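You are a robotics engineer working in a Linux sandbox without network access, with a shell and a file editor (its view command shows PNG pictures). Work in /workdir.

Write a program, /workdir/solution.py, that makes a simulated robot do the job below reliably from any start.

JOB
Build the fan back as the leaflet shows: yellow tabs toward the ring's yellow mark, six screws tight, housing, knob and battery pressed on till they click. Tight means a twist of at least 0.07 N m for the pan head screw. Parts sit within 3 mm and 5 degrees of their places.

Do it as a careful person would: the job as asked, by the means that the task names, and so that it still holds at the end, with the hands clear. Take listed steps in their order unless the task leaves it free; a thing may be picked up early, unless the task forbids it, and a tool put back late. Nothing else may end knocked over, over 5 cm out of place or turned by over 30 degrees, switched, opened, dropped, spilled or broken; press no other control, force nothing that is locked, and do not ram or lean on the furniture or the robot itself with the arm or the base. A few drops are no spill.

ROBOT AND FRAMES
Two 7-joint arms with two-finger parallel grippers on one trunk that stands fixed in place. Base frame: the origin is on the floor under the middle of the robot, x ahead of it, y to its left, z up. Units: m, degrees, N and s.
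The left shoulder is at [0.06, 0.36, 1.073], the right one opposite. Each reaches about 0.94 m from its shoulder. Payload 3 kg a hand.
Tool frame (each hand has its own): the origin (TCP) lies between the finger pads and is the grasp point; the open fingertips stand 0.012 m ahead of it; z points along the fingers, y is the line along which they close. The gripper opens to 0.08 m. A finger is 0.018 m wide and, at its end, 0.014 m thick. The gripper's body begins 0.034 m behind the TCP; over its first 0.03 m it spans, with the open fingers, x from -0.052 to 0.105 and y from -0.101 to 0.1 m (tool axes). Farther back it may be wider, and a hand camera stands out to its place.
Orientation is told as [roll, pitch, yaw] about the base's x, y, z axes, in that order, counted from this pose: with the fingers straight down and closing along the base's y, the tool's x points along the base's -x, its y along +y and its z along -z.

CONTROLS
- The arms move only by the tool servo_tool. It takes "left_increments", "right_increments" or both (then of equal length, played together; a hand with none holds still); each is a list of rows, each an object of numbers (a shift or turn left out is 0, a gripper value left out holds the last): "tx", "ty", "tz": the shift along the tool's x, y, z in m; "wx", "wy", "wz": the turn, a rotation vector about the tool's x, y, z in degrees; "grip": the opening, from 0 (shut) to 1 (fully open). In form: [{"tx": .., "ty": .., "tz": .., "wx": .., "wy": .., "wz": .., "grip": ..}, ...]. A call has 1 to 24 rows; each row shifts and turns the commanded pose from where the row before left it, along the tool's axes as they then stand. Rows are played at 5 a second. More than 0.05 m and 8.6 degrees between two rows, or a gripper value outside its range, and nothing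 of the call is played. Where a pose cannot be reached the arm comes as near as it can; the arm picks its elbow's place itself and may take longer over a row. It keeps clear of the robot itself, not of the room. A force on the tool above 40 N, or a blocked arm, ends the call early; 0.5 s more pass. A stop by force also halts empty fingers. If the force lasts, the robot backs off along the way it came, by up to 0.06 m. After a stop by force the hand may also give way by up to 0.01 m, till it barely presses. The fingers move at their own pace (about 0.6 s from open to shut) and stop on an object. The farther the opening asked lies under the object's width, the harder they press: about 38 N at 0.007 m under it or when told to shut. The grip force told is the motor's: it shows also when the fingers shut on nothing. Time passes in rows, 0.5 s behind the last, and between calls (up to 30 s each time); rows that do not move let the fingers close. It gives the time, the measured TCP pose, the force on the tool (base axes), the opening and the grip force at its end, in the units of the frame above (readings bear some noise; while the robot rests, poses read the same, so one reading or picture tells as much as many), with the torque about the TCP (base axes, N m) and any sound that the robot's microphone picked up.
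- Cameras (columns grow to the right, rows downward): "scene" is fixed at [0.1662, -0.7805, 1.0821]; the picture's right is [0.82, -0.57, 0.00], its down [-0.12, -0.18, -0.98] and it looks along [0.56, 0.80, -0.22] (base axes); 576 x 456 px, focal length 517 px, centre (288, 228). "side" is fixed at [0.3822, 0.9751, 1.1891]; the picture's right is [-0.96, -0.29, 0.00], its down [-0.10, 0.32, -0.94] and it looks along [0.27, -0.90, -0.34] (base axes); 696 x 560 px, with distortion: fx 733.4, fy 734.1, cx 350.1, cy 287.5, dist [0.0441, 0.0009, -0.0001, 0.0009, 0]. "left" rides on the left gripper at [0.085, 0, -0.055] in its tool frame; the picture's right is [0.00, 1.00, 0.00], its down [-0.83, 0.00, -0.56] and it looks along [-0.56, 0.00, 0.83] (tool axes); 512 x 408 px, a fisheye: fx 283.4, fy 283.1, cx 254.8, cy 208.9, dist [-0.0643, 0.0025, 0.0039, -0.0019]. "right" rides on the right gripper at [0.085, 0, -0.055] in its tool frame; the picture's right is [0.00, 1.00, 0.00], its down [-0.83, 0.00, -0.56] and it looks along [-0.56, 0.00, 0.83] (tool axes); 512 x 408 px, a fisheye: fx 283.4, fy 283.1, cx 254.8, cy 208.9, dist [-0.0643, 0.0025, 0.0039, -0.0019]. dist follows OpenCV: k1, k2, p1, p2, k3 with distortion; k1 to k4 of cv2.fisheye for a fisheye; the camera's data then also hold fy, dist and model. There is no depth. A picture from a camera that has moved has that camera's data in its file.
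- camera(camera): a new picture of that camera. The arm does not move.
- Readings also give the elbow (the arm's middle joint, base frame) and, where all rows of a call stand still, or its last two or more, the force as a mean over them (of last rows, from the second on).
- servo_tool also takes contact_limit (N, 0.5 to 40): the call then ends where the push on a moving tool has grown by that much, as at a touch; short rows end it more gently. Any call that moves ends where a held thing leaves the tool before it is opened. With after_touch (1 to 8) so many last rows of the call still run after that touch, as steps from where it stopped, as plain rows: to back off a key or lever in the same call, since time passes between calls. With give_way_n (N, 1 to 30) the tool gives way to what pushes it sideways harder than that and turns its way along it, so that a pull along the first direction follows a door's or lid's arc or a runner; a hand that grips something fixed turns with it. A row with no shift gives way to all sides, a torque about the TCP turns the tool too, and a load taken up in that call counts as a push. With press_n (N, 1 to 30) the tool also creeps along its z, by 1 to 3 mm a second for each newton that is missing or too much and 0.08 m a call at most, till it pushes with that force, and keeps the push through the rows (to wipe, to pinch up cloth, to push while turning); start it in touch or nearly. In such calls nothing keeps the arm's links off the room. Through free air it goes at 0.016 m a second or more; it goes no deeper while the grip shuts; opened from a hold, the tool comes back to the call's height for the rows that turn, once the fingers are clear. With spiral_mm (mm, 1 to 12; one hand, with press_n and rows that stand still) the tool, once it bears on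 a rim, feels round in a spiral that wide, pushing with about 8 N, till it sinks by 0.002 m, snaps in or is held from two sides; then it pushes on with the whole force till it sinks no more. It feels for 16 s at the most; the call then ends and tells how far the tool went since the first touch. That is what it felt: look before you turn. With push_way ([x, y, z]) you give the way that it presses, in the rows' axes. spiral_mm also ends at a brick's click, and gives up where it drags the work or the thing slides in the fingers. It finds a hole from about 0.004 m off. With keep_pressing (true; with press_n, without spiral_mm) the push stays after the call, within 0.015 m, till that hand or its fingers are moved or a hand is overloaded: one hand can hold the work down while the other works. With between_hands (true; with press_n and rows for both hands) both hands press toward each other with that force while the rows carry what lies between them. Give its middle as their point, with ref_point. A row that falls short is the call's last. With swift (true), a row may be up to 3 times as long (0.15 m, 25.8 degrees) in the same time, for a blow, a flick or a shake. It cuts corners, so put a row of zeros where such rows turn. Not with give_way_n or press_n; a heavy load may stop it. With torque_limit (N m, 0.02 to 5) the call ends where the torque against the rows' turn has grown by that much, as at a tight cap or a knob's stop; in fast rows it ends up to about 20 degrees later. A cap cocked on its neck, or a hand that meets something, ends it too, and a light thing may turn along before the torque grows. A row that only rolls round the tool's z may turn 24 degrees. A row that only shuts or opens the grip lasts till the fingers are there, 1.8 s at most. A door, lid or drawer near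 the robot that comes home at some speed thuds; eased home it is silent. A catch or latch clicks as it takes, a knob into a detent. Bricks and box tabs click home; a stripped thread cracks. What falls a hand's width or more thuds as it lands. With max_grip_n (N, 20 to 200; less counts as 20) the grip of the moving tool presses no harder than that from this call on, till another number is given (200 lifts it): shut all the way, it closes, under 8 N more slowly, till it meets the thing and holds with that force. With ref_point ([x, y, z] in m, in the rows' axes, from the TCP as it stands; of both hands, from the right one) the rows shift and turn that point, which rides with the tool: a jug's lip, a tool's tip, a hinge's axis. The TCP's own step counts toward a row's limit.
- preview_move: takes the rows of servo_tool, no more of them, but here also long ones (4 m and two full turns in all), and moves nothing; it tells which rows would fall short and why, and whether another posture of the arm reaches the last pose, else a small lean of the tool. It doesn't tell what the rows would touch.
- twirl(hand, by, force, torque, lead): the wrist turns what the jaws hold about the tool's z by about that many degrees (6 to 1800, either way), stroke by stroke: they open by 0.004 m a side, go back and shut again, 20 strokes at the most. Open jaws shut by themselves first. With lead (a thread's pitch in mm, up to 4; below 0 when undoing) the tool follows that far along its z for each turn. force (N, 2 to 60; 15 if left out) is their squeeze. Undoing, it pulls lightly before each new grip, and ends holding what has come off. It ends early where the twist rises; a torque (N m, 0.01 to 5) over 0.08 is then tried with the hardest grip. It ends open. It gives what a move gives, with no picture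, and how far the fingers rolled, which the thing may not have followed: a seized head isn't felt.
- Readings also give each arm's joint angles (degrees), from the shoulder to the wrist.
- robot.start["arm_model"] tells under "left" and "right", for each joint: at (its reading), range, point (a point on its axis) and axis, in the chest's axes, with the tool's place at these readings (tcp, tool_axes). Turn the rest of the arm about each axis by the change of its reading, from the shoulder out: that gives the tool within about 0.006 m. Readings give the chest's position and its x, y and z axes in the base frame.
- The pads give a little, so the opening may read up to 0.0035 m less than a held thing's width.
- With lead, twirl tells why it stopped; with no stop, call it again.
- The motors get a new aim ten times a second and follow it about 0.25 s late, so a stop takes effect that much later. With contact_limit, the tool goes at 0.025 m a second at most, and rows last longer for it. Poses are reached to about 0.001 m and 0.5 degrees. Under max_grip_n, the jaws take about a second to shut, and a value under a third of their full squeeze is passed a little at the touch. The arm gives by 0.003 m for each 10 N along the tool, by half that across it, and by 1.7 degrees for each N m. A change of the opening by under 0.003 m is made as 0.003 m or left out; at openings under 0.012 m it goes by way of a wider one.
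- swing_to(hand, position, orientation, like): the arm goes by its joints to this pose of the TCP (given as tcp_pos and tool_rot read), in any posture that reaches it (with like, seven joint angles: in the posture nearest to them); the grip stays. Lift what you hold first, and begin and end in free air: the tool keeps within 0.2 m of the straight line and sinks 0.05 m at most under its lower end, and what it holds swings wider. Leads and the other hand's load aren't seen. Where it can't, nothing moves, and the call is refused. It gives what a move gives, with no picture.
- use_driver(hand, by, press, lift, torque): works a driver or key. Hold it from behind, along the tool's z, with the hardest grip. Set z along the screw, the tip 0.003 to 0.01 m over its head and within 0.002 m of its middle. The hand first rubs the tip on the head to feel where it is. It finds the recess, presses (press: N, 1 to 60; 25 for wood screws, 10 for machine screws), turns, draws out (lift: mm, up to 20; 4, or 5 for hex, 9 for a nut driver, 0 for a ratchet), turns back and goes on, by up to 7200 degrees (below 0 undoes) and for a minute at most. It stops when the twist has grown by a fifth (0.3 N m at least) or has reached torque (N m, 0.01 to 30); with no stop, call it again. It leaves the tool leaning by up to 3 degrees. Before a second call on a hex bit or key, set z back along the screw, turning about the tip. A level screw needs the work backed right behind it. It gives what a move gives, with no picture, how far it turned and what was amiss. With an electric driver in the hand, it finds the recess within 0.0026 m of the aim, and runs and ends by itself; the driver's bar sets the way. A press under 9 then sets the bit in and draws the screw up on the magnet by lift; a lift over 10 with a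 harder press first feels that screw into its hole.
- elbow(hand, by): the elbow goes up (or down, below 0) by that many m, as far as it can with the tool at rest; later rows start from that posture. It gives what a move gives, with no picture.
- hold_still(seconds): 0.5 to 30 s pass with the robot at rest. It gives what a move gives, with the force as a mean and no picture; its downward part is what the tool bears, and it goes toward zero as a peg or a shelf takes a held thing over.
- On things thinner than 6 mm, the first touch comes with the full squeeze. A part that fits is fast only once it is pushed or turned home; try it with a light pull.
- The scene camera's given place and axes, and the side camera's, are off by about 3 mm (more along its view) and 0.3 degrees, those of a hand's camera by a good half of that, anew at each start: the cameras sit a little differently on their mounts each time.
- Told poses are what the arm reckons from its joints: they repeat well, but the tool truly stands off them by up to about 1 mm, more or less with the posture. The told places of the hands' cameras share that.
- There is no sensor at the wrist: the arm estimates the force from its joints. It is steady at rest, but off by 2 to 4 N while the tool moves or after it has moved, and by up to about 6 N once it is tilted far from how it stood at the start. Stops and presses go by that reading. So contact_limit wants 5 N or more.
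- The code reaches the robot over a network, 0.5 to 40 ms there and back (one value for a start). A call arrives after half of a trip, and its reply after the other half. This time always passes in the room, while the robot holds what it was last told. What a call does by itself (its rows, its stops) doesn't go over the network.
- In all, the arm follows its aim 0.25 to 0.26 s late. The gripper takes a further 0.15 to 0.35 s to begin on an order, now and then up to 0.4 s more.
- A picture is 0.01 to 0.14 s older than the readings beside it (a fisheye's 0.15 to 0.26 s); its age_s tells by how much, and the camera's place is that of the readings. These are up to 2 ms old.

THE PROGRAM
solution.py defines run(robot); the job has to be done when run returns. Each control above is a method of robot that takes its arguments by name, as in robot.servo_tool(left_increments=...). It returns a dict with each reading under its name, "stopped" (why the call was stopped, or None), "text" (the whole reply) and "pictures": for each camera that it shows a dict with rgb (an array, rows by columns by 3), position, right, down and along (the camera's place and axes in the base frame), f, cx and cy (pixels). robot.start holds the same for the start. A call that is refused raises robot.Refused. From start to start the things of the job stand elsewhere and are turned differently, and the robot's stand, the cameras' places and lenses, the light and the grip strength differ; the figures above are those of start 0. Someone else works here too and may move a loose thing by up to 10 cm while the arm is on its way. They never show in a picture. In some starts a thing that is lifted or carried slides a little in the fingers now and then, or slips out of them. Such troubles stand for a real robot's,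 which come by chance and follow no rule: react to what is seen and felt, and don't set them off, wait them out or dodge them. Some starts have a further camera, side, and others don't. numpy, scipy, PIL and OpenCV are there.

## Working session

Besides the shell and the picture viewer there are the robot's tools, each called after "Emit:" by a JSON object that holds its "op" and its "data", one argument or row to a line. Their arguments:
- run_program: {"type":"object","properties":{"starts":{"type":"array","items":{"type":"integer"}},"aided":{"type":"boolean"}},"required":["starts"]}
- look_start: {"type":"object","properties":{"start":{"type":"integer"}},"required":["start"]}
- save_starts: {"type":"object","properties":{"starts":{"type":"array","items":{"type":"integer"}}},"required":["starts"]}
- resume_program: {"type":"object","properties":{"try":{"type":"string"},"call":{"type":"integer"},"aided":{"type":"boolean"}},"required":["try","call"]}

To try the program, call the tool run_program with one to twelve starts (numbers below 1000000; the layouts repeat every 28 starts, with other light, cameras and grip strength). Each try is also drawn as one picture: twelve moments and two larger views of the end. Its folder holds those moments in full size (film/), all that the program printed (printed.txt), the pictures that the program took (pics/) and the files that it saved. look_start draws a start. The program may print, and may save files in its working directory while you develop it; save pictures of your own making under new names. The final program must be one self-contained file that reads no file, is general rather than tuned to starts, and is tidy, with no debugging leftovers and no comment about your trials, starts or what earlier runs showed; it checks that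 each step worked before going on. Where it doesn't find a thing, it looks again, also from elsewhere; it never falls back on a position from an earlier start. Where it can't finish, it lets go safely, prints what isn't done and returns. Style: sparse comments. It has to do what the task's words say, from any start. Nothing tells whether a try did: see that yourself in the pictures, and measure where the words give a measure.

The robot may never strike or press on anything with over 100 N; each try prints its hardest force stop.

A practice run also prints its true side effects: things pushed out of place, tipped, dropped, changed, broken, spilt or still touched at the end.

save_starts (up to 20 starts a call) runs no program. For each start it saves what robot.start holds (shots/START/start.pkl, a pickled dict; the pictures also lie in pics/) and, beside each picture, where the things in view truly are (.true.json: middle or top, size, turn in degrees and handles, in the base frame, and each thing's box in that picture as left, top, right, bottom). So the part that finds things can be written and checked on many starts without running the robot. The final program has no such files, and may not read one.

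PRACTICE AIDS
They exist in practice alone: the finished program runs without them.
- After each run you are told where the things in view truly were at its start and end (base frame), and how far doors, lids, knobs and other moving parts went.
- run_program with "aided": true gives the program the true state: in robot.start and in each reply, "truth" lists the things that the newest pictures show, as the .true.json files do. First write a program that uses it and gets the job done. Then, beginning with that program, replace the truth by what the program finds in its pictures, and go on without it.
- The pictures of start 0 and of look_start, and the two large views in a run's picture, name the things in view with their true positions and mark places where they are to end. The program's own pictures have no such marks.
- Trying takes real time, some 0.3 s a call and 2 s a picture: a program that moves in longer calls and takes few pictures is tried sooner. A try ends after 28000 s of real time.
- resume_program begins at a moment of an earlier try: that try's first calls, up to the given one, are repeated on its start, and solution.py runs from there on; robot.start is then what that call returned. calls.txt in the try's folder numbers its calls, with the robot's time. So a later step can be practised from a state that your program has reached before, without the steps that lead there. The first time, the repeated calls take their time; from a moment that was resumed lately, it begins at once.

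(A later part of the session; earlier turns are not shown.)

```bash
cd /workdir && cat prog/d_plan.py prog/e_work.py
```

```text
# `before` and `after` are the tool's pose in the thing's frame before and after the fingers shut.
Grasp = namedtuple('Grasp', 'before after widths opening cost')
Plan = namedtuple('Plan', 'cost hand grasp goal')
NO_PLAN = Plan(np.inf, None, None, None)


def pinch(point, yaw, pitch):
    """The tool's pose over the point, which is in mm, with the lowest edge of the fingers at its height."""
    lean = np.radians(abs(pitch))
    return pose((point + UP * (12.5 * np.cos(lean) + 9 * np.sin(lean))) / 1000, tool_axes(yaw, pitch))


def grasps(point, yaws, pitches, width, opening, cost=0.0, lean=25):
    widths = width / 1000 - 0.0035, width / 1000 + 0.002
    return [Grasp(tool, tool, widths, opening / 1000, cost + (pitch / lean) ** 2)
            for yaw, pitch in product(yaws, pitches) for tool in [pinch(point, yaw, pitch)]]


def head_grasps():
    """Grasps on a standing screw, as deep as the rim of its hole allows."""
    for aside, pitch in product((-4.5, 0, 4.5), (-30, -22, -15, -9, 0, 9, 15, 22, 30)):
        sine = np.sin(np.radians(pitch))
        height = max(11, 9.9 + 9 * abs(sine) + aside * sine)
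        tool = pose(UP * height / 1000, tool_axes(0, pitch)) @ pose((-aside / 1000, 0, -0.0125))
        for yaw in range(0, 360, 15) if height < 13.5 else ():
            yield Grasp(flat((0, 0, 0), yaw) @ tool, tool, (0.005, 0.01), 0.02,
                        abs(aside) / 20 + (pitch / 24) ** 2 + (height - 11) / 8)


GRASPS = {
    'guard': grasps((0, 0, 60), (0, 180), (-20, -10, 0, 10, 20), 36, 60, lean=15)
    + grasps((0, 0, 60), (90, 270), (-20, -10, 0, 10, 20), 44, 66, lean=15),
    'handle': [grasp for y in (0, -20, 20) for grasp in grasps(
        (-11, y, 31), (90, 270), (-32, -22, -12, 0, 12, 22, 32, 42), 12, 32, abs(y) / 20)],
    'housing': grasps((-8, 0, 7), (0, 180), (-30, -20, -10, 0, 10, 20, 30), 55, 74, lean=12)
    + grasps((21, 0, 25), (90, 270), (-24, -12, 0, 12, 24), 64.3, 72, 0.8, 12),
    'knob': [grasp._replace(before=flat((0, 0, 0), yaw) @ grasp.before) for yaw in range(0, 360, 15)
             for grasp in grasps((0, 0, 3), (0,), (-30, -20, -10, 0, 10, 20, 30, 40), 23, 40, lean=12)],
    'battery': grasps((0, 0, 20), (0, 180), (-30, -20, -10, 0, 10, 20, 30, 40), 50.5, 70, lean=12)
    + grasps((0, 0, 20), (90, 270), (-30, -20, -10, 0, 10, 20, 30, 40), 64.5, 80, 0.5, 12),
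    'driver': grasps((0, 0, 181), (0, 180), (-30,), 42, 76, -1.4),
    'standing screw': list(head_grasps()),
    'lying screw': [Grasp(*[inverse(lying_screw(0)) @ pinch((-5.7, 0, 0), 180, 45)] * 2, (0.0065, 0.0095), 0.02, 0)],
    'inverted screw': [],
}

# Where a thing at rest may be held to shift it: between two points (mm), with the hand's yaw, by how much
# the hand may be askew and rolled, and the width between the pads.
HOLDS = {
    'guard': [((0, 0, 66), (0, 0, 70), 0, 8, 0, 36), ((0, 0, 66), (0, 0, 70), 90, 8, 0, 44)],
    'handle': [((-11, -35, 39), (-11, 35, 39), 90, 28, 28, 12)],
    'housing': [((-30, 0, 17), (30, 0, 17), 0, 10, 8, 55), ((21, -15, 30), (21, 15, 30), 90, 0, 0, 64)],
    'knob': [((0, 0, 9), (0, 0, 14), 0, 90, 12, 23)],
    'battery': [((-20, 0, 36), (20, 0, 36), 0, 14, 10, 51), ((0, -14, 36), (0, 14, 36), 90, 8, 8, 65)],
    'lying screw': [((-2.5, 0, 4.4), (-2.5, 0, 4.4), 0, 90, 7, 7)],
    'inverted screw': [((0, 0, 4), (0, 0, 4), 0, 90, 7, 7)],
}


def resting(kind):
    return {'lying screw': lying_screw(0), 'inverted screw': inverted_screw(0)}.get(kind, np.eye(4))


@lru_cache
def passed_points(kind):
    """The points of a resting thing that the fingers have to pass on their way down."""
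    solids = SHAPES['guard'][2:3] if kind == 'guard' else SHAPES[kind.split()[-1]]
    points = apply(resting(kind), surface_points(solids, radius_of(solids) / 8 + 0.001))
    return np.vstack([points - UP * drop for drop in (0, 0.005, 0.01)])


def rough_grasp(kind, dice):
    """A grasp that only serves to lay a thing down elsewhere, drawn with ten dice (-1 to 1); None if it would not hold."""
    first, last, yaw, askew, roll, width = HOLDS[kind][-int(dice[9] > 0)]
    point = (np.add(first, last) + np.subtract(last, first) * dice[0]) / 2000
    yaw, askew, roll, pitch = yaw + 180 * (dice[1] > 0), askew * dice[2], roll * dice[3], 7 + 38 * dice[4]
    tool = pose(point, turn(UP * (yaw + askew)) @ turn((roll, 0, 0)) @ tool_axes(0, pitch))
    tool = tool @ pose((0.008 * dice[5], 0, -0.0075 + 0.003 * dice[6]))
    x, y, z = apply(inverse(tool), passed_points(kind)).T
    across, meets_palm = y[(np.abs(x) < 0.014) & (z < 0.014)], z[x > -0.056].min() < -0.031
    opening = min(np.ptp(across) + 0.013 * 2.6 ** dice[7], 0.08)
    play = (opening - np.ptp(across)) / 2 - 0.0016
    tool = tool @ pose((0, (across.min() + across.max()) / 2 + play * dice[8], 0))
    lowest = apply(tool, finger_points(opening))[:, 2].min() - 0.0005
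    tool = shifted(tool, -UP * (lowest if 'screw' in kind else min(lowest - 0.002, 0)))
    x, y, z = apply(inverse(tool), point)
    margins = np.array([0.008 - abs(x), 0.011 - z, play * (1 - abs(dice[8]))])
    if margins.min() < 0 or meets_palm:
        return None
    cost = (2 * np.exp(-1000 * margins).sum() + (pitch / 50) ** 2 + (roll / 20) ** 2 + (y / 0.01) ** 2
            + (length(point[:2]) / 0.035) ** 2 + (askew / 90) ** 2 * {'knob': 0, 'inverted screw': 0, 'lying screw': 2.5}.get(kind, 10))
    if kind == 'lying screw':
        after = inverse(lying_screw(0)) @ pinch((-2, 0, 0), yaw, pitch)
    elif kind == 'inverted screw':
        after = inverse(lying_screw(0)) @ pinch((-4, 0, 0), *((0, 45) if pitch < 10 else (180, -24)))
    else:
        after = pose(point, turn(UP * yaw) @ turn((roll * (kind == 'handle'), 0, 0)) @ tool_axes(0, pitch)) @ pose((-x, 0, -z))
    return Grasp(inverse(resting(kind)) @ tool, after, (width / 1000 - 0.004, width / 1000 + 0.012), opening, cost)


def attitude(kind, frame):
    if kind != 'screw':
        return kind
    return 'standing screw' if frame[2, 2] > 0.8 else 'inverted screw' if frame[2, 2] < -0.8 else 'lying screw'


def any_yaw(frame, step=15):
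    return np.array([swivelled(frame, frame[:3, 3], UP * yaw) for yaw in range(0, 360, step)])


def finger_points(openings):
    return FINGER_POINTS + np.multiply.outer(openings / 2 - 0.01, np.sign(FINGER_POINTS) * (0, 1, 0))


@lru_cache
def shape_points(kind):
    return surface_points(SHAPES[kind], 0.012)


FINGER_POINTS = surface_points(finger_solids(0.02), 0.006)
HAND_POINTS = np.vstack([surface_points(HAND_SOLIDS[:4], 0.012), surface_points(HAND_SOLIDS[4:], 0.024)])


class Relief:
    """How high the things on the bench stand, each widened by several margins."""
    CELL, CORNER, SIZE = 0.0015, np.array([0.0, -0.85]), np.array([900, 1150])
    MARGINS = (0.0015, 0.0045, 0.009, 0.018)

    def __init__(self, things, floor=BENCH):
        heights = np.full(self.SIZE, floor, np.float32)
        for thing in things:
            frame = thing.pose
            for solid in thing.solids:
                corners = apply(frame, solid.points)
                cells = self.cells(corners)
                low, high = cells.min(0), cells.max(0) + 1
                x, y = (self.CORNER[i] + np.arange(low[i], high[i]) * self.CELL for i in (0, 1))
                top = np.full(high - low, corners[:, 2].max())
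                for a, b, c, d in solid.planes @ inverse(frame):
                    if c > 0.1:
                        top = np.minimum(top, -(a * x[:, None] + b * y + d) / c)
                inside = cv2.fillConvexPoly(np.zeros(top.shape, np.uint8), cv2.convexHull((cells - low)[:, ::-1]), 1)
                patch = heights[low[0]:high[0], low[1]:high[1]]
                patch[:] = np.maximum(patch, top * inside)
        self.layers = [cv2.dilate(heights, cv2.getStructuringElement(
            cv2.MORPH_ELLIPSE, (2 * round(margin / self.CELL) + 1,) * 2)) for margin in self.MARGINS]

    def cells(self, points):
        return np.clip((points[..., :2] - self.CORNER) / self.CELL + 0.5, 0, self.SIZE - 1).astype(np.int32)

    def gaps(self, points):
        """For each margin and each set of points, how high the set stays above everything."""
        x, y = np.moveaxis(self.cells(points), -1, 0)
        return np.array([(points[..., 2] - layer[x, y]).min(-1) for layer in self.layers])

    def rate(self, hand, tools, openings):
        """What it costs to bring the hand down to each of the poses; infinite where it can't be done."""
        chain, costs = hand.chain, np.full(len(tools), np.inf)
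        live = np.flatnonzero((length(tools[:, :2, 3] - chain.shoulder[:2]) < 0.94) & (tools[:, 2, 2] < -0.68))
        live = live[self.gaps(apply(tools[live], HAND_POINTS[::11]))[0] > 0.002]
        fingers = self.gaps(apply(tools[live], finger_points(np.resize(openings, len(tools))[live]))) < -0.0005
        costs[live], live = (0, 1.0, 0.4, 0.1) @ fingers + np.where(fingers[0], np.inf, 0), live[~fingers[0]]
        body = self.gaps(apply(tools[live], HAND_POINTS)) < np.array([[0.002], [0.003], [0.0045], [0.006]])
        costs[live] += (0, 1.5, 0.6, 0.25) @ body + np.where(body[0], np.inf, 0)
        live = live[~body[0]]
        if len(live):
            joints, reached = chain.solve(tools[live])
            reached &= chain.solve(shifted(tools[live], UP * 0.06))[1]
            reached &= self.gaps(chain.underside(joints))[3] > 0.01
            costs[live] += np.where(reached, chain.strain(joints), np.inf)
        for miss in hand.misses:
            costs += 2 * ((apart(tools, miss) < 0.015) & (angle_between(tools, miss) < 20))
        return costs + 12 * np.maximum(np.abs(tools[:, 1, 3] - chain.shoulder[1]) - 0.6, 0)

    def rate_grasps(self, hand, frames, choices, placing=False):
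        """Costs of taking a thing from each frame (rows), or of leaving it there, by each grasp (columns)."""
        keys = [(*grasp.after.flat, release_of(grasp)) if placing else (*grasp.before.flat, grasp.opening) for grasp in choices]
        keys, columns = np.unique(keys, axis=0, return_inverse=True)
        tools = frames[:, None] @ keys[:, :16].reshape(-1, 4, 4)
        return self.rate(hand, tools.reshape(-1, 4, 4), keys[:, 16]).reshape(len(frames), -1)[:, columns.ravel()]

    def misfit(self, hand, tools, openings):
        """How badly the hand would run into things in each of the poses; infinite where they are out of reach."""
        points = np.concatenate([apply(tools, finger_points(openings))[:, ::2], apply(tools, HAND_POINTS[::2])], 1)
        x, y = np.moveaxis(self.cells(points), -1, 0)
        depths = np.clip(self.layers[0][x, y] - points[..., 2], 0, 0.01)
        return np.where(hand.chain.solve(tools)[1], depths.sum(1) * 100, np.inf)

    def passable(self, chain, first, last, points):
        """Whether the arm, with those points of the tool, can swing from one posture to the other."""
        joints = np.linspace(first, last, int(np.abs(last - first).max() / 3) + 3)
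        tools = chain.forward(joints)[0]
        places = tools[:, :3, 3]
        return (length(places - np.linspace(places[0], places[-1], len(places))).max() < 0.17
                and places[:, 2].min() > places[[0, -1], 2].min() - 0.04
                and self.gaps(apply(tools, points))[3].min() > 0.012 and self.gaps(chain.underside(joints))[3].min() > 0.01)

    def route(self, hand, goal, points):
        """Poses, each with its posture, that lead from above where the hand is to above the goal."""
        chain, ends = hand.chain, []
        postures = hand.reading('joint angles'), chain.solve(goal[None])[0][0]
        for tool, near in zip((hand.aim, goal), postures):
            tools = np.array([shifted(tool, UP * lift) for lift in (0, 0.015, 0.032, 0.055, 0.085, 0.12, 0.17, 0.23, 0.3)])
            joints, reached = chain.solve(tools, 0, near)
            ends.append(list(zip(tools, joints))[:1 + np.argmin([*reached[1:], False])])
        raised = np.array([(q[0], 0, 0, 100, 0, 80, q[6]) for q in (postures[0], np.mean(postures, 0), postures[1])])
        raised = list(zip(chain.forward(raised)[0], raised))
        for via in ([], raised[1:2], raised):
            for first, last in sorted(product(*ends), key=lambda pair: pair[0][0][2, 3] + pair[1][0][2, 3]):
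                if all(self.passable(chain, a, b, points) for (_, a), (_, b) in pairwise([first, *via, last])):
                    return [first, *via, last]
        raise Setback(f'there is no way for the {hand.side} arm')


def release_of(grasp):
    return min(grasp.opening, grasp.widths[1] + 0.009)


PARTS = ('guard', 'housing', 'battery', 'handle', 'knob')
PARKING = {'left': pose((0.32, 0.58, 1.15), tool_axes(0)), 'right': pose((0.32, -0.58, 1.15), tool_axes(0))}

# Rounds of pictures: the hand, its camera's x and y from the middle of the search, the tool's yaw and pitch.
RING_SEARCH = [
    [('left', -0.08, 0.2, 0, 10), ('right', -0.08, -0.2, 0, 10), ('right', 0.05, -0.1, 90, 25)],
    [('right', -0.15, -0.4, 0, 15), ('right', 0.2, -0.3, 120, 25), ('left', -0.15, 0.4, 0, 15), ('left', 0.2, 0.2, -120, 25)],
]
PART_SEARCH = [
    [('left', -0.05, 0.3, 0, 20), ('left', 0.1, 0.4, -110, 20), ('right', -0.2, -0.4, 0, 15), ('right', -0.2, -0.1, 0, 15),
     ('right', 0, -0.45, 80, 15), ('right', 0, -0.15, 90, 25), ('right', 0.15, -0.05, 180, 30),
     ('right', 0.15, -0.25, 170, 30)],
    [('right', 0.2, -0.5, 130, 25), ('right', 0.02, -0.32, 180, 30), ('right', -0.15, -0.25, 90, 30),
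     ('right', -0.1, -0.52, 45, 25), ('right', -0.05, 0, 0, 30), ('left', -0.2, 0.15, 0, 25), ('left', 0.15, 0.2, -170, 30)],
]


class Workplace:
    """What is where, and how the hands get about."""

    def __init__(self, robot):
        self.link = Link(robot)
        self.hands = {side: Hand(self.link, side) for side in PARKING}
        self.hand = self.hands['right']
        self.things, self.screws = {}, []
        self.floor = self.foreign = None
        self.random = np.random.default_rng(0)

    def __getitem__(self, name):
        return self.things[name]

    def all_but(self, *these):
        return [thing for thing in (*self.things.values(), *self.screws) if not any(map(thing.rides_on, these))]

    def load(self):
        return next((thing for thing in self.all_but() if thing.carrier is self.hand), None)

    def loose_screws(self):
        return [screw for screw in self.screws if screw.carrier is None]

    def loose_parts(self):
        return [self[name] for name in PARTS if self[name].carrier is None]

    # Moving

    def use(self, hand):
        for other in self.hands.values():
            if other is not hand:
                self.park(other)
        self.hand = hand

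    def park(self, hand):
        if apart(hand.aim, PARKING[hand.side]) > 0.02:
            self.hand = hand
            self.travel(PARKING[hand.side])

    def travel(self, goal):
        hand, others = self.hand, self.all_but(self.hand)
        points = [apply(inverse(hand.pose) @ thing.pose, shape_points(thing.kind))
                  for thing in self.all_but() if thing not in others]
        points = np.vstack([HAND_POINTS, finger_points(hand.width), *points])
        route = Relief(others, BENCH + 0.037).route(hand, goal, points)
        note('route', route, goal)
        hand.follow(route[0][0])
        for tool, joints in route[1:]:
            hand.swing(tool, joints)
        hand.follow(goal, 0.018)

    def descend(self, tool, points=((0, 0, 0.012),)):
        """Brings the hand over the pose and then carefully down to it."""
        hand = self.hand
        if length((tool - hand.aim)[:2, 3]) < 0.006 and angle_between(tool, hand.aim) < 4:
            hand.follow(at_height(tool, hand.aim[2, 3]))
        else:
            self.travel(shifted(tool, UP * 0.05))
        for gap, pace, force in ((0.012, 0.005, 11), (0, 0.003, 9)):
            if hand.lower(tool[2, 3] + gap, pace, force):
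                hand.misses.append(tool)
                raise Setback('the hand met something on its way down')
            hand.settle(points)

    # Looking

    def overlook(self, centre, side, x, y, yaw, pitch):
        self.use(self.hands[side])
        tool = pose((centre[0] + x, centre[1] + y, BENCH + 0.37), tool_axes(yaw, pitch)) @ pose(-LENS[:3, 3])
        outward = (tool[:3, 3] - self.hand.chain.shoulder) * (1, 1, 0)
        tools = np.array([shifted(tool, outward * (0.55 / length(outward) - 1) * t) for t in np.linspace(0, 1, 20)])
        self.travel(tools[self.hand.chain.solve(tools, spare=8)[1].argmax()])
        self.hand.open_wide()
        return self.hand.picture()

    def look(self, point, near, height=0.14):
        """A picture of the point from that height, with the hand turned as in `near` if that gives a clear view."""
        hand, load = self.hand, self.load()
        axes = [near[:3, :3]]
        if load is None or load.kind == 'screw':
            axes += [tool_axes(yaw, pitch) for yaw in range(0, 360, 30) for pitch in (-30, -15, 0, 25)]
        tools = np.array([pose(near[:3, 3], turned) for turned in axes])
        eyes = apply(tools, LENS[:3, 3])
        tools[:, 2, 3] += np.maximum(point[2] + height - eyes[:, 2], 0.035 if load else 0.05)
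        relief = Relief(self.all_but(hand))
        sight = point + (apply(tools, LENS[:3, 3]) - point)[:, None] * np.linspace(0.06, 0.9, 30)[:, None]
        costs = np.minimum(relief.rate(hand, tools, 0.08), 30) / 2 + angle_between(tools, near) / 45
        self.travel(tools[np.argmin(costs + 8 * (relief.gaps(sight)[1] < 0))])
        if load is None:
            hand.open_wide()
        return hand.picture()

    def observe(self, thing, near):
        """Looks at a thing and corrects its pose; tells whether it is still about where it was."""
        corners = apply(thing.pose, shape_points(thing.kind))
        view = self.look(np.append(corners.mean(0)[:2], corners[:, 2].max()), near, 0.13 + radius_of(thing.solids) * 0.6)
        return self.update(thing, view)

    def update(self, thing, view, hole=None):
        """Corrects a thing's pose from the view, if need be for one of its holes; tells whether it was seen."""
        others = [other for other in self.all_but() if other is not thing]
        if thing.carrier is self.hand:
            x, y = thing.pose[:3, :2].T
            motions = [(*x * .005, 0, 0, 0), (*y * .003, 0, 0, 0), (0, 0, 0, *y * 4), (0, 0, 0, *x)]
            frame, score = fit(thing.solids, thing.pose, [view], motions, pivot=inverse(thing.local)[:3, 3])
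            seen = score > 0.42
            note('update', thing, view, frame, score, others)
            if apart(frame, thing.pose) < 0.005:
                return seen
        elif thing.kind == 'screw':
            support = self.support_of(thing)
            if support is self['block']:
                self.update(support, view)
            frame, score = fit_screw(view, apply(thing.pose, (0, 0, 0.012)), support,
                                     [other for other in others if other is not support])
            seen = score > 0.7
            if seen:
                thing.carrier = self['block'] if attitude('screw', frame) == 'standing screw' else None
        elif hole is not None:
            riders = [other for other in others if other.kind == 'handle' and other.carrier is thing]
            solids = thing.solids + [solid.moved(rider.local) for rider in riders for solid in rider.solids]
            frame, score = fit(solids, thing.pose, [view], sliding(0.007), set(others) - set(riders), hole, 0.03)
            seen = score > 0.4
        else:
            frame, score = fit(thing.solids, thing.pose, [view], sliding(0.005, 3 * (thing.kind != 'knob')), others)
            seen = score > 0.42
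            if seen and thing.kind == 'battery' and thing.carrier is None and label_is_reversed(view, frame):
                frame = frame @ flat((0, 0, 0), 180)
        note('update', thing, view, frame, score, others)
        if seen:
            thing.put(frame, thing.carrier)
        return seen

    def support_of(self, screw):
        return min((None, self['jig'], self['block'], self['stand']),
                   key=lambda support: abs(top_of(support) + 0.004 - apply(screw.pose, (0, 0, 0.013))[2]))

    def locate(self, name, views, centre, half, floor=BENCH):
        if name not in self.things:
            frame = find(name, views, centre, half, floor, self.all_but())
            if frame is not None:
                self.things[name] = Thing(name, frame)
        return name in self.things

    def find_ring(self):
        views = []
        for side, hand in self.hands.items():
            self.hand = hand
            hand.lift(max(BENCH + 0.33 - hand.aim[2, 3], 0))
            hand.open_wide()
            hand.lens_shift = hand.lens_shift + lens_shift(hand.picture())
            views.append(hand.picture())
        for stops in RING_SEARCH:
            views += [self.overlook((0.62, 0.05), *stop) for stop in stops]
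            if self.locate('ring', views, (0.62, 0.05), (0.45, 0.5), BENCH + 0.012):
                self.things['jig'] = Thing('jig', at_height(self['ring'].pose, BENCH))
                return
        raise Setback('the ring is not to be seen')

    def survey(self):
        """Finds anew everything that lies loose, and the first time also what stands fixed."""
        self.things = {name: thing for name, thing in self.things.items() if name not in PARTS or thing.carrier}
        self.screws = [screw for screw in self.screws if screw.carrier]
        middle, views = self['jig'].place[:2], []
        left, right, whole = (middle + (0, 0.3), (0.35, 0.4)), (middle - (0, 0.3), (0.35, 0.35)), (middle, (0.35, 0.7))
        for number, stops in enumerate(PART_SEARCH):
            views += [self.overlook(middle, *stop) for stop in stops]
            if 'stand' not in self.things and self.locate('full stand', views, *(whole if number else right)):
                frame = self.things.pop('full stand').pose
                self.things.update(stand=Thing('stand', frame), driver=Thing('driver', frame @ DRIVER_SEAT))
            missing = [name for name in ('block', *PARTS) if not self.locate(
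                name, views, *(whole if number else left if name == 'guard' else right))]
            missing += ['stand'] * ('stand' not in self.things)
            if not missing:
                self.map_floor(views)
                missing = self.find_screws(views, *whole)
            if not missing:
                return
        raise Setback(f'not to be seen: {", ".join(missing)}')

    def map_floor(self, views):
        if self.floor is None:
            self.floor = plane_points(self['jig'].place, (0.45, 0.7), 0.005, BENCH)
            self.foreign = off_mat(views, self.floor, self.all_but())
            wedges = backdrop(self.floor, self.foreign, self['jig'].place[0] + 0.16)
            self.things['backdrop'] = Thing('backdrop', np.eye(4), wedges)

    def find_screws(self, views, centre, half):
        found = []
        for support in (None, self['block'], self['jig'], self['stand']):
            others = [thing for thing in self.all_but() if thing is not support]
            region = (centre, half) if support is None else (support.place, (radius_of(support.solids),) * 2)
            if len(self.screws) + sum(score > 0.85 for _, score in found) < 6:
                found += [max((fit_screw(view, spot, support, others) for view in best_views(views, spot)),
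                              key=lambda result: result[1], default=(None, 0))
                          for spot in screw_spots(views, *region, support, others)[:9]]
        found.sort(key=lambda result: -result[1])
        note('screws', found)
        for frame, score in found[:6 - len(self.screws)]:
            if score > 0.8:
                self.screws.append(Thing('screw', frame))
                self.screws[-1].put(frame, self['block'] if attitude('screw', frame) == 'standing screw' else None)
        return ['a screw'] * (len(self.screws) < 6)

    # Choosing grasps

    def plan(self, starts, goals, choices, relief):
        """For each start the cheapest way to take the thing from there to one of the goals."""
        best = [NO_PLAN] * len(starts)
        for hand in self.hands.values() if choices else ():
            leaving = relief.rate_grasps(hand, goals, choices, placing=True)
            usable = np.flatnonzero(np.isfinite(leaving.min(0)))
            if len(usable):
                costs = relief.rate_grasps(hand, starts, [choices[k] for k in usable])
                costs += [leaving[:, k].min() + choices[k].cost + 0.6 * (hand is not self.hand) for k in usable]
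                for number, k in enumerate(costs.argmin(1)):
                    if costs[number, k] < best[number].cost:
                        best[number] = Plan(costs[number, k], hand, choices[usable[k]], goals[leaving[:, usable[k]].argmin()])
        return best

    def free_places(self, thing, relief):
        """For each of some free spots on the mat, the nearest and roomiest first, the poses the thing can rest in."""
        x, y = np.moveaxis(relief.cells(self.floor), -1, 0)
        room = ndimage.distance_transform_edt(relief.layers[0][x, y] < BENCH + 0.001) * 0.005
        room[ndimage.distance_transform_edt(~self.foreign) * 0.005 < max(radius_of(thing.solids), 0.035)] = 0
        costs = length(self.floor - (thing.place + self['block'].place) / 2) - 2.5 * np.minimum(room, 0.09)
        costs[room < radius_of(thing.solids) * 0.8 + 0.02] = np.inf
        for _ in range(30):
            if np.isfinite(costs.min()):
                spot = self.floor.reshape(-1, 3)[costs.argmin()]
                costs[length(self.floor - spot) < 0.04] = np.inf
                places = any_yaw(lying_screw(spot) if thing.kind == 'screw' else pose(spot), 30)
                places = places[relief.gaps(apply(places, shape_points(thing.kind)))[2] > -0.001]
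                if len(places):
                    yield places

    def direct(self, thing, goals):
        choices = GRASPS[attitude(thing.kind, thing.pose)]
        return self.plan(thing.pose[None], goals, choices, Relief(self.all_but(thing)))[0]

    def takings(self, thing, others):
        """The best few ways to take the thing in order to shift it. In a tight spot they are bred from near misses."""
        kind, relief, plans = attitude(thing.kind, thing.pose), Relief(others), [NO_PLAN]
        for hand in sorted(self.hands.values(), key=lambda hand: length(hand.chain.shoulder - thing.place)):
            throws = self.random.uniform(-1, 1, (500, 10))
            for survivors in (0, 150, 100, 70, 50, 30, 15, 15):
                drawn = [(grasp, dice) for dice in throws if (grasp := rough_grasp(kind, dice))]
                tools, _, _, openings, risks = map(np.array, zip(*(grasp for grasp, _ in drawn)))
                costs = relief.rate(hand, thing.pose @ tools, openings) + risks
                plans += [Plan(cost, hand, grasp, None) for cost, (grasp, _) in zip(costs, drawn)]
                plans = sorted(plans, key=lambda plan: plan.cost)[:8]
                if plans[0].cost < 2.5:
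                    return plans
                costs = np.minimum(costs, 8 + risks + relief.misfit(hand, thing.pose @ tools, openings))
                parents = [drawn[k][1] for k in costs.argsort()[:survivors] if costs[k] < np.inf]
                if parents:
                    throws = self.random.normal(self.random.choice(parents, 1500), 0.08 + survivors / 1200).clip(-1, 1)
                elif survivors:
                    break
                else:
                    throws = self.random.uniform(-1, 1, (5000, 10))
        return plans

    def blockers(self, thing):
        """The loose things that are in the way of a much easier grasp on the thing."""
        loose = [other for other in self.loose_parts() + self.loose_screws() if other is not thing]
        hemmed_in = self.takings(thing, self.all_but(thing))[0]
        freed = self.takings(thing, self.all_but(thing, *loose))[0] if hemmed_in.cost > 3.5 else hemmed_in
        if freed.cost + 2 >= hemmed_in.cost:
            return []
        costs = [Relief(others).rate(freed.hand, thing.pose[None] @ freed.grasp.before, freed.grasp.opening)[0]
                 for others in [[]] + [[other] for other in loose]]
        return [other for other, cost in zip(loose, costs[1:]) if cost > costs[0] + 1]

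    def detour(self, thing, goals=None, later=()):
        """A plan to lay the thing where it can be taken again, for one of the goals and with the later things there."""
        now, then = Relief(self.all_but(thing)), Relief([*self.all_but(thing), *later])
        takings = [plan for plan in self.takings(thing, self.all_but(thing)) if plan.cost < np.inf]
        best = NO_PLAN
        for number, places in enumerate(self.free_places(thing, then) if takings else ()):
            choices = GRASPS[attitude(thing.kind, places[0])]
            onward = [leg.cost for leg in self.plan(places, places if goals is None else goals, choices, then)]
            if thing.kind == 'screw':
                onward += ndimage.uniform_filter1d(np.minimum(onward, 7), 3, mode='wrap')
            for k in np.argsort(onward)[:3]:
                if onward[k] < best.cost:
                    leg = self.plan(thing.pose[None], places[k:k + 1], [plan.grasp for plan in takings], now)[0]
                    if leg.cost + onward[k] + number / 20 < best.cost:
                        best = leg._replace(cost=leg.cost + onward[k] + number / 20)
            if best.cost < takings[0].cost + 1.5 + number / 4:
                break
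        return best
```

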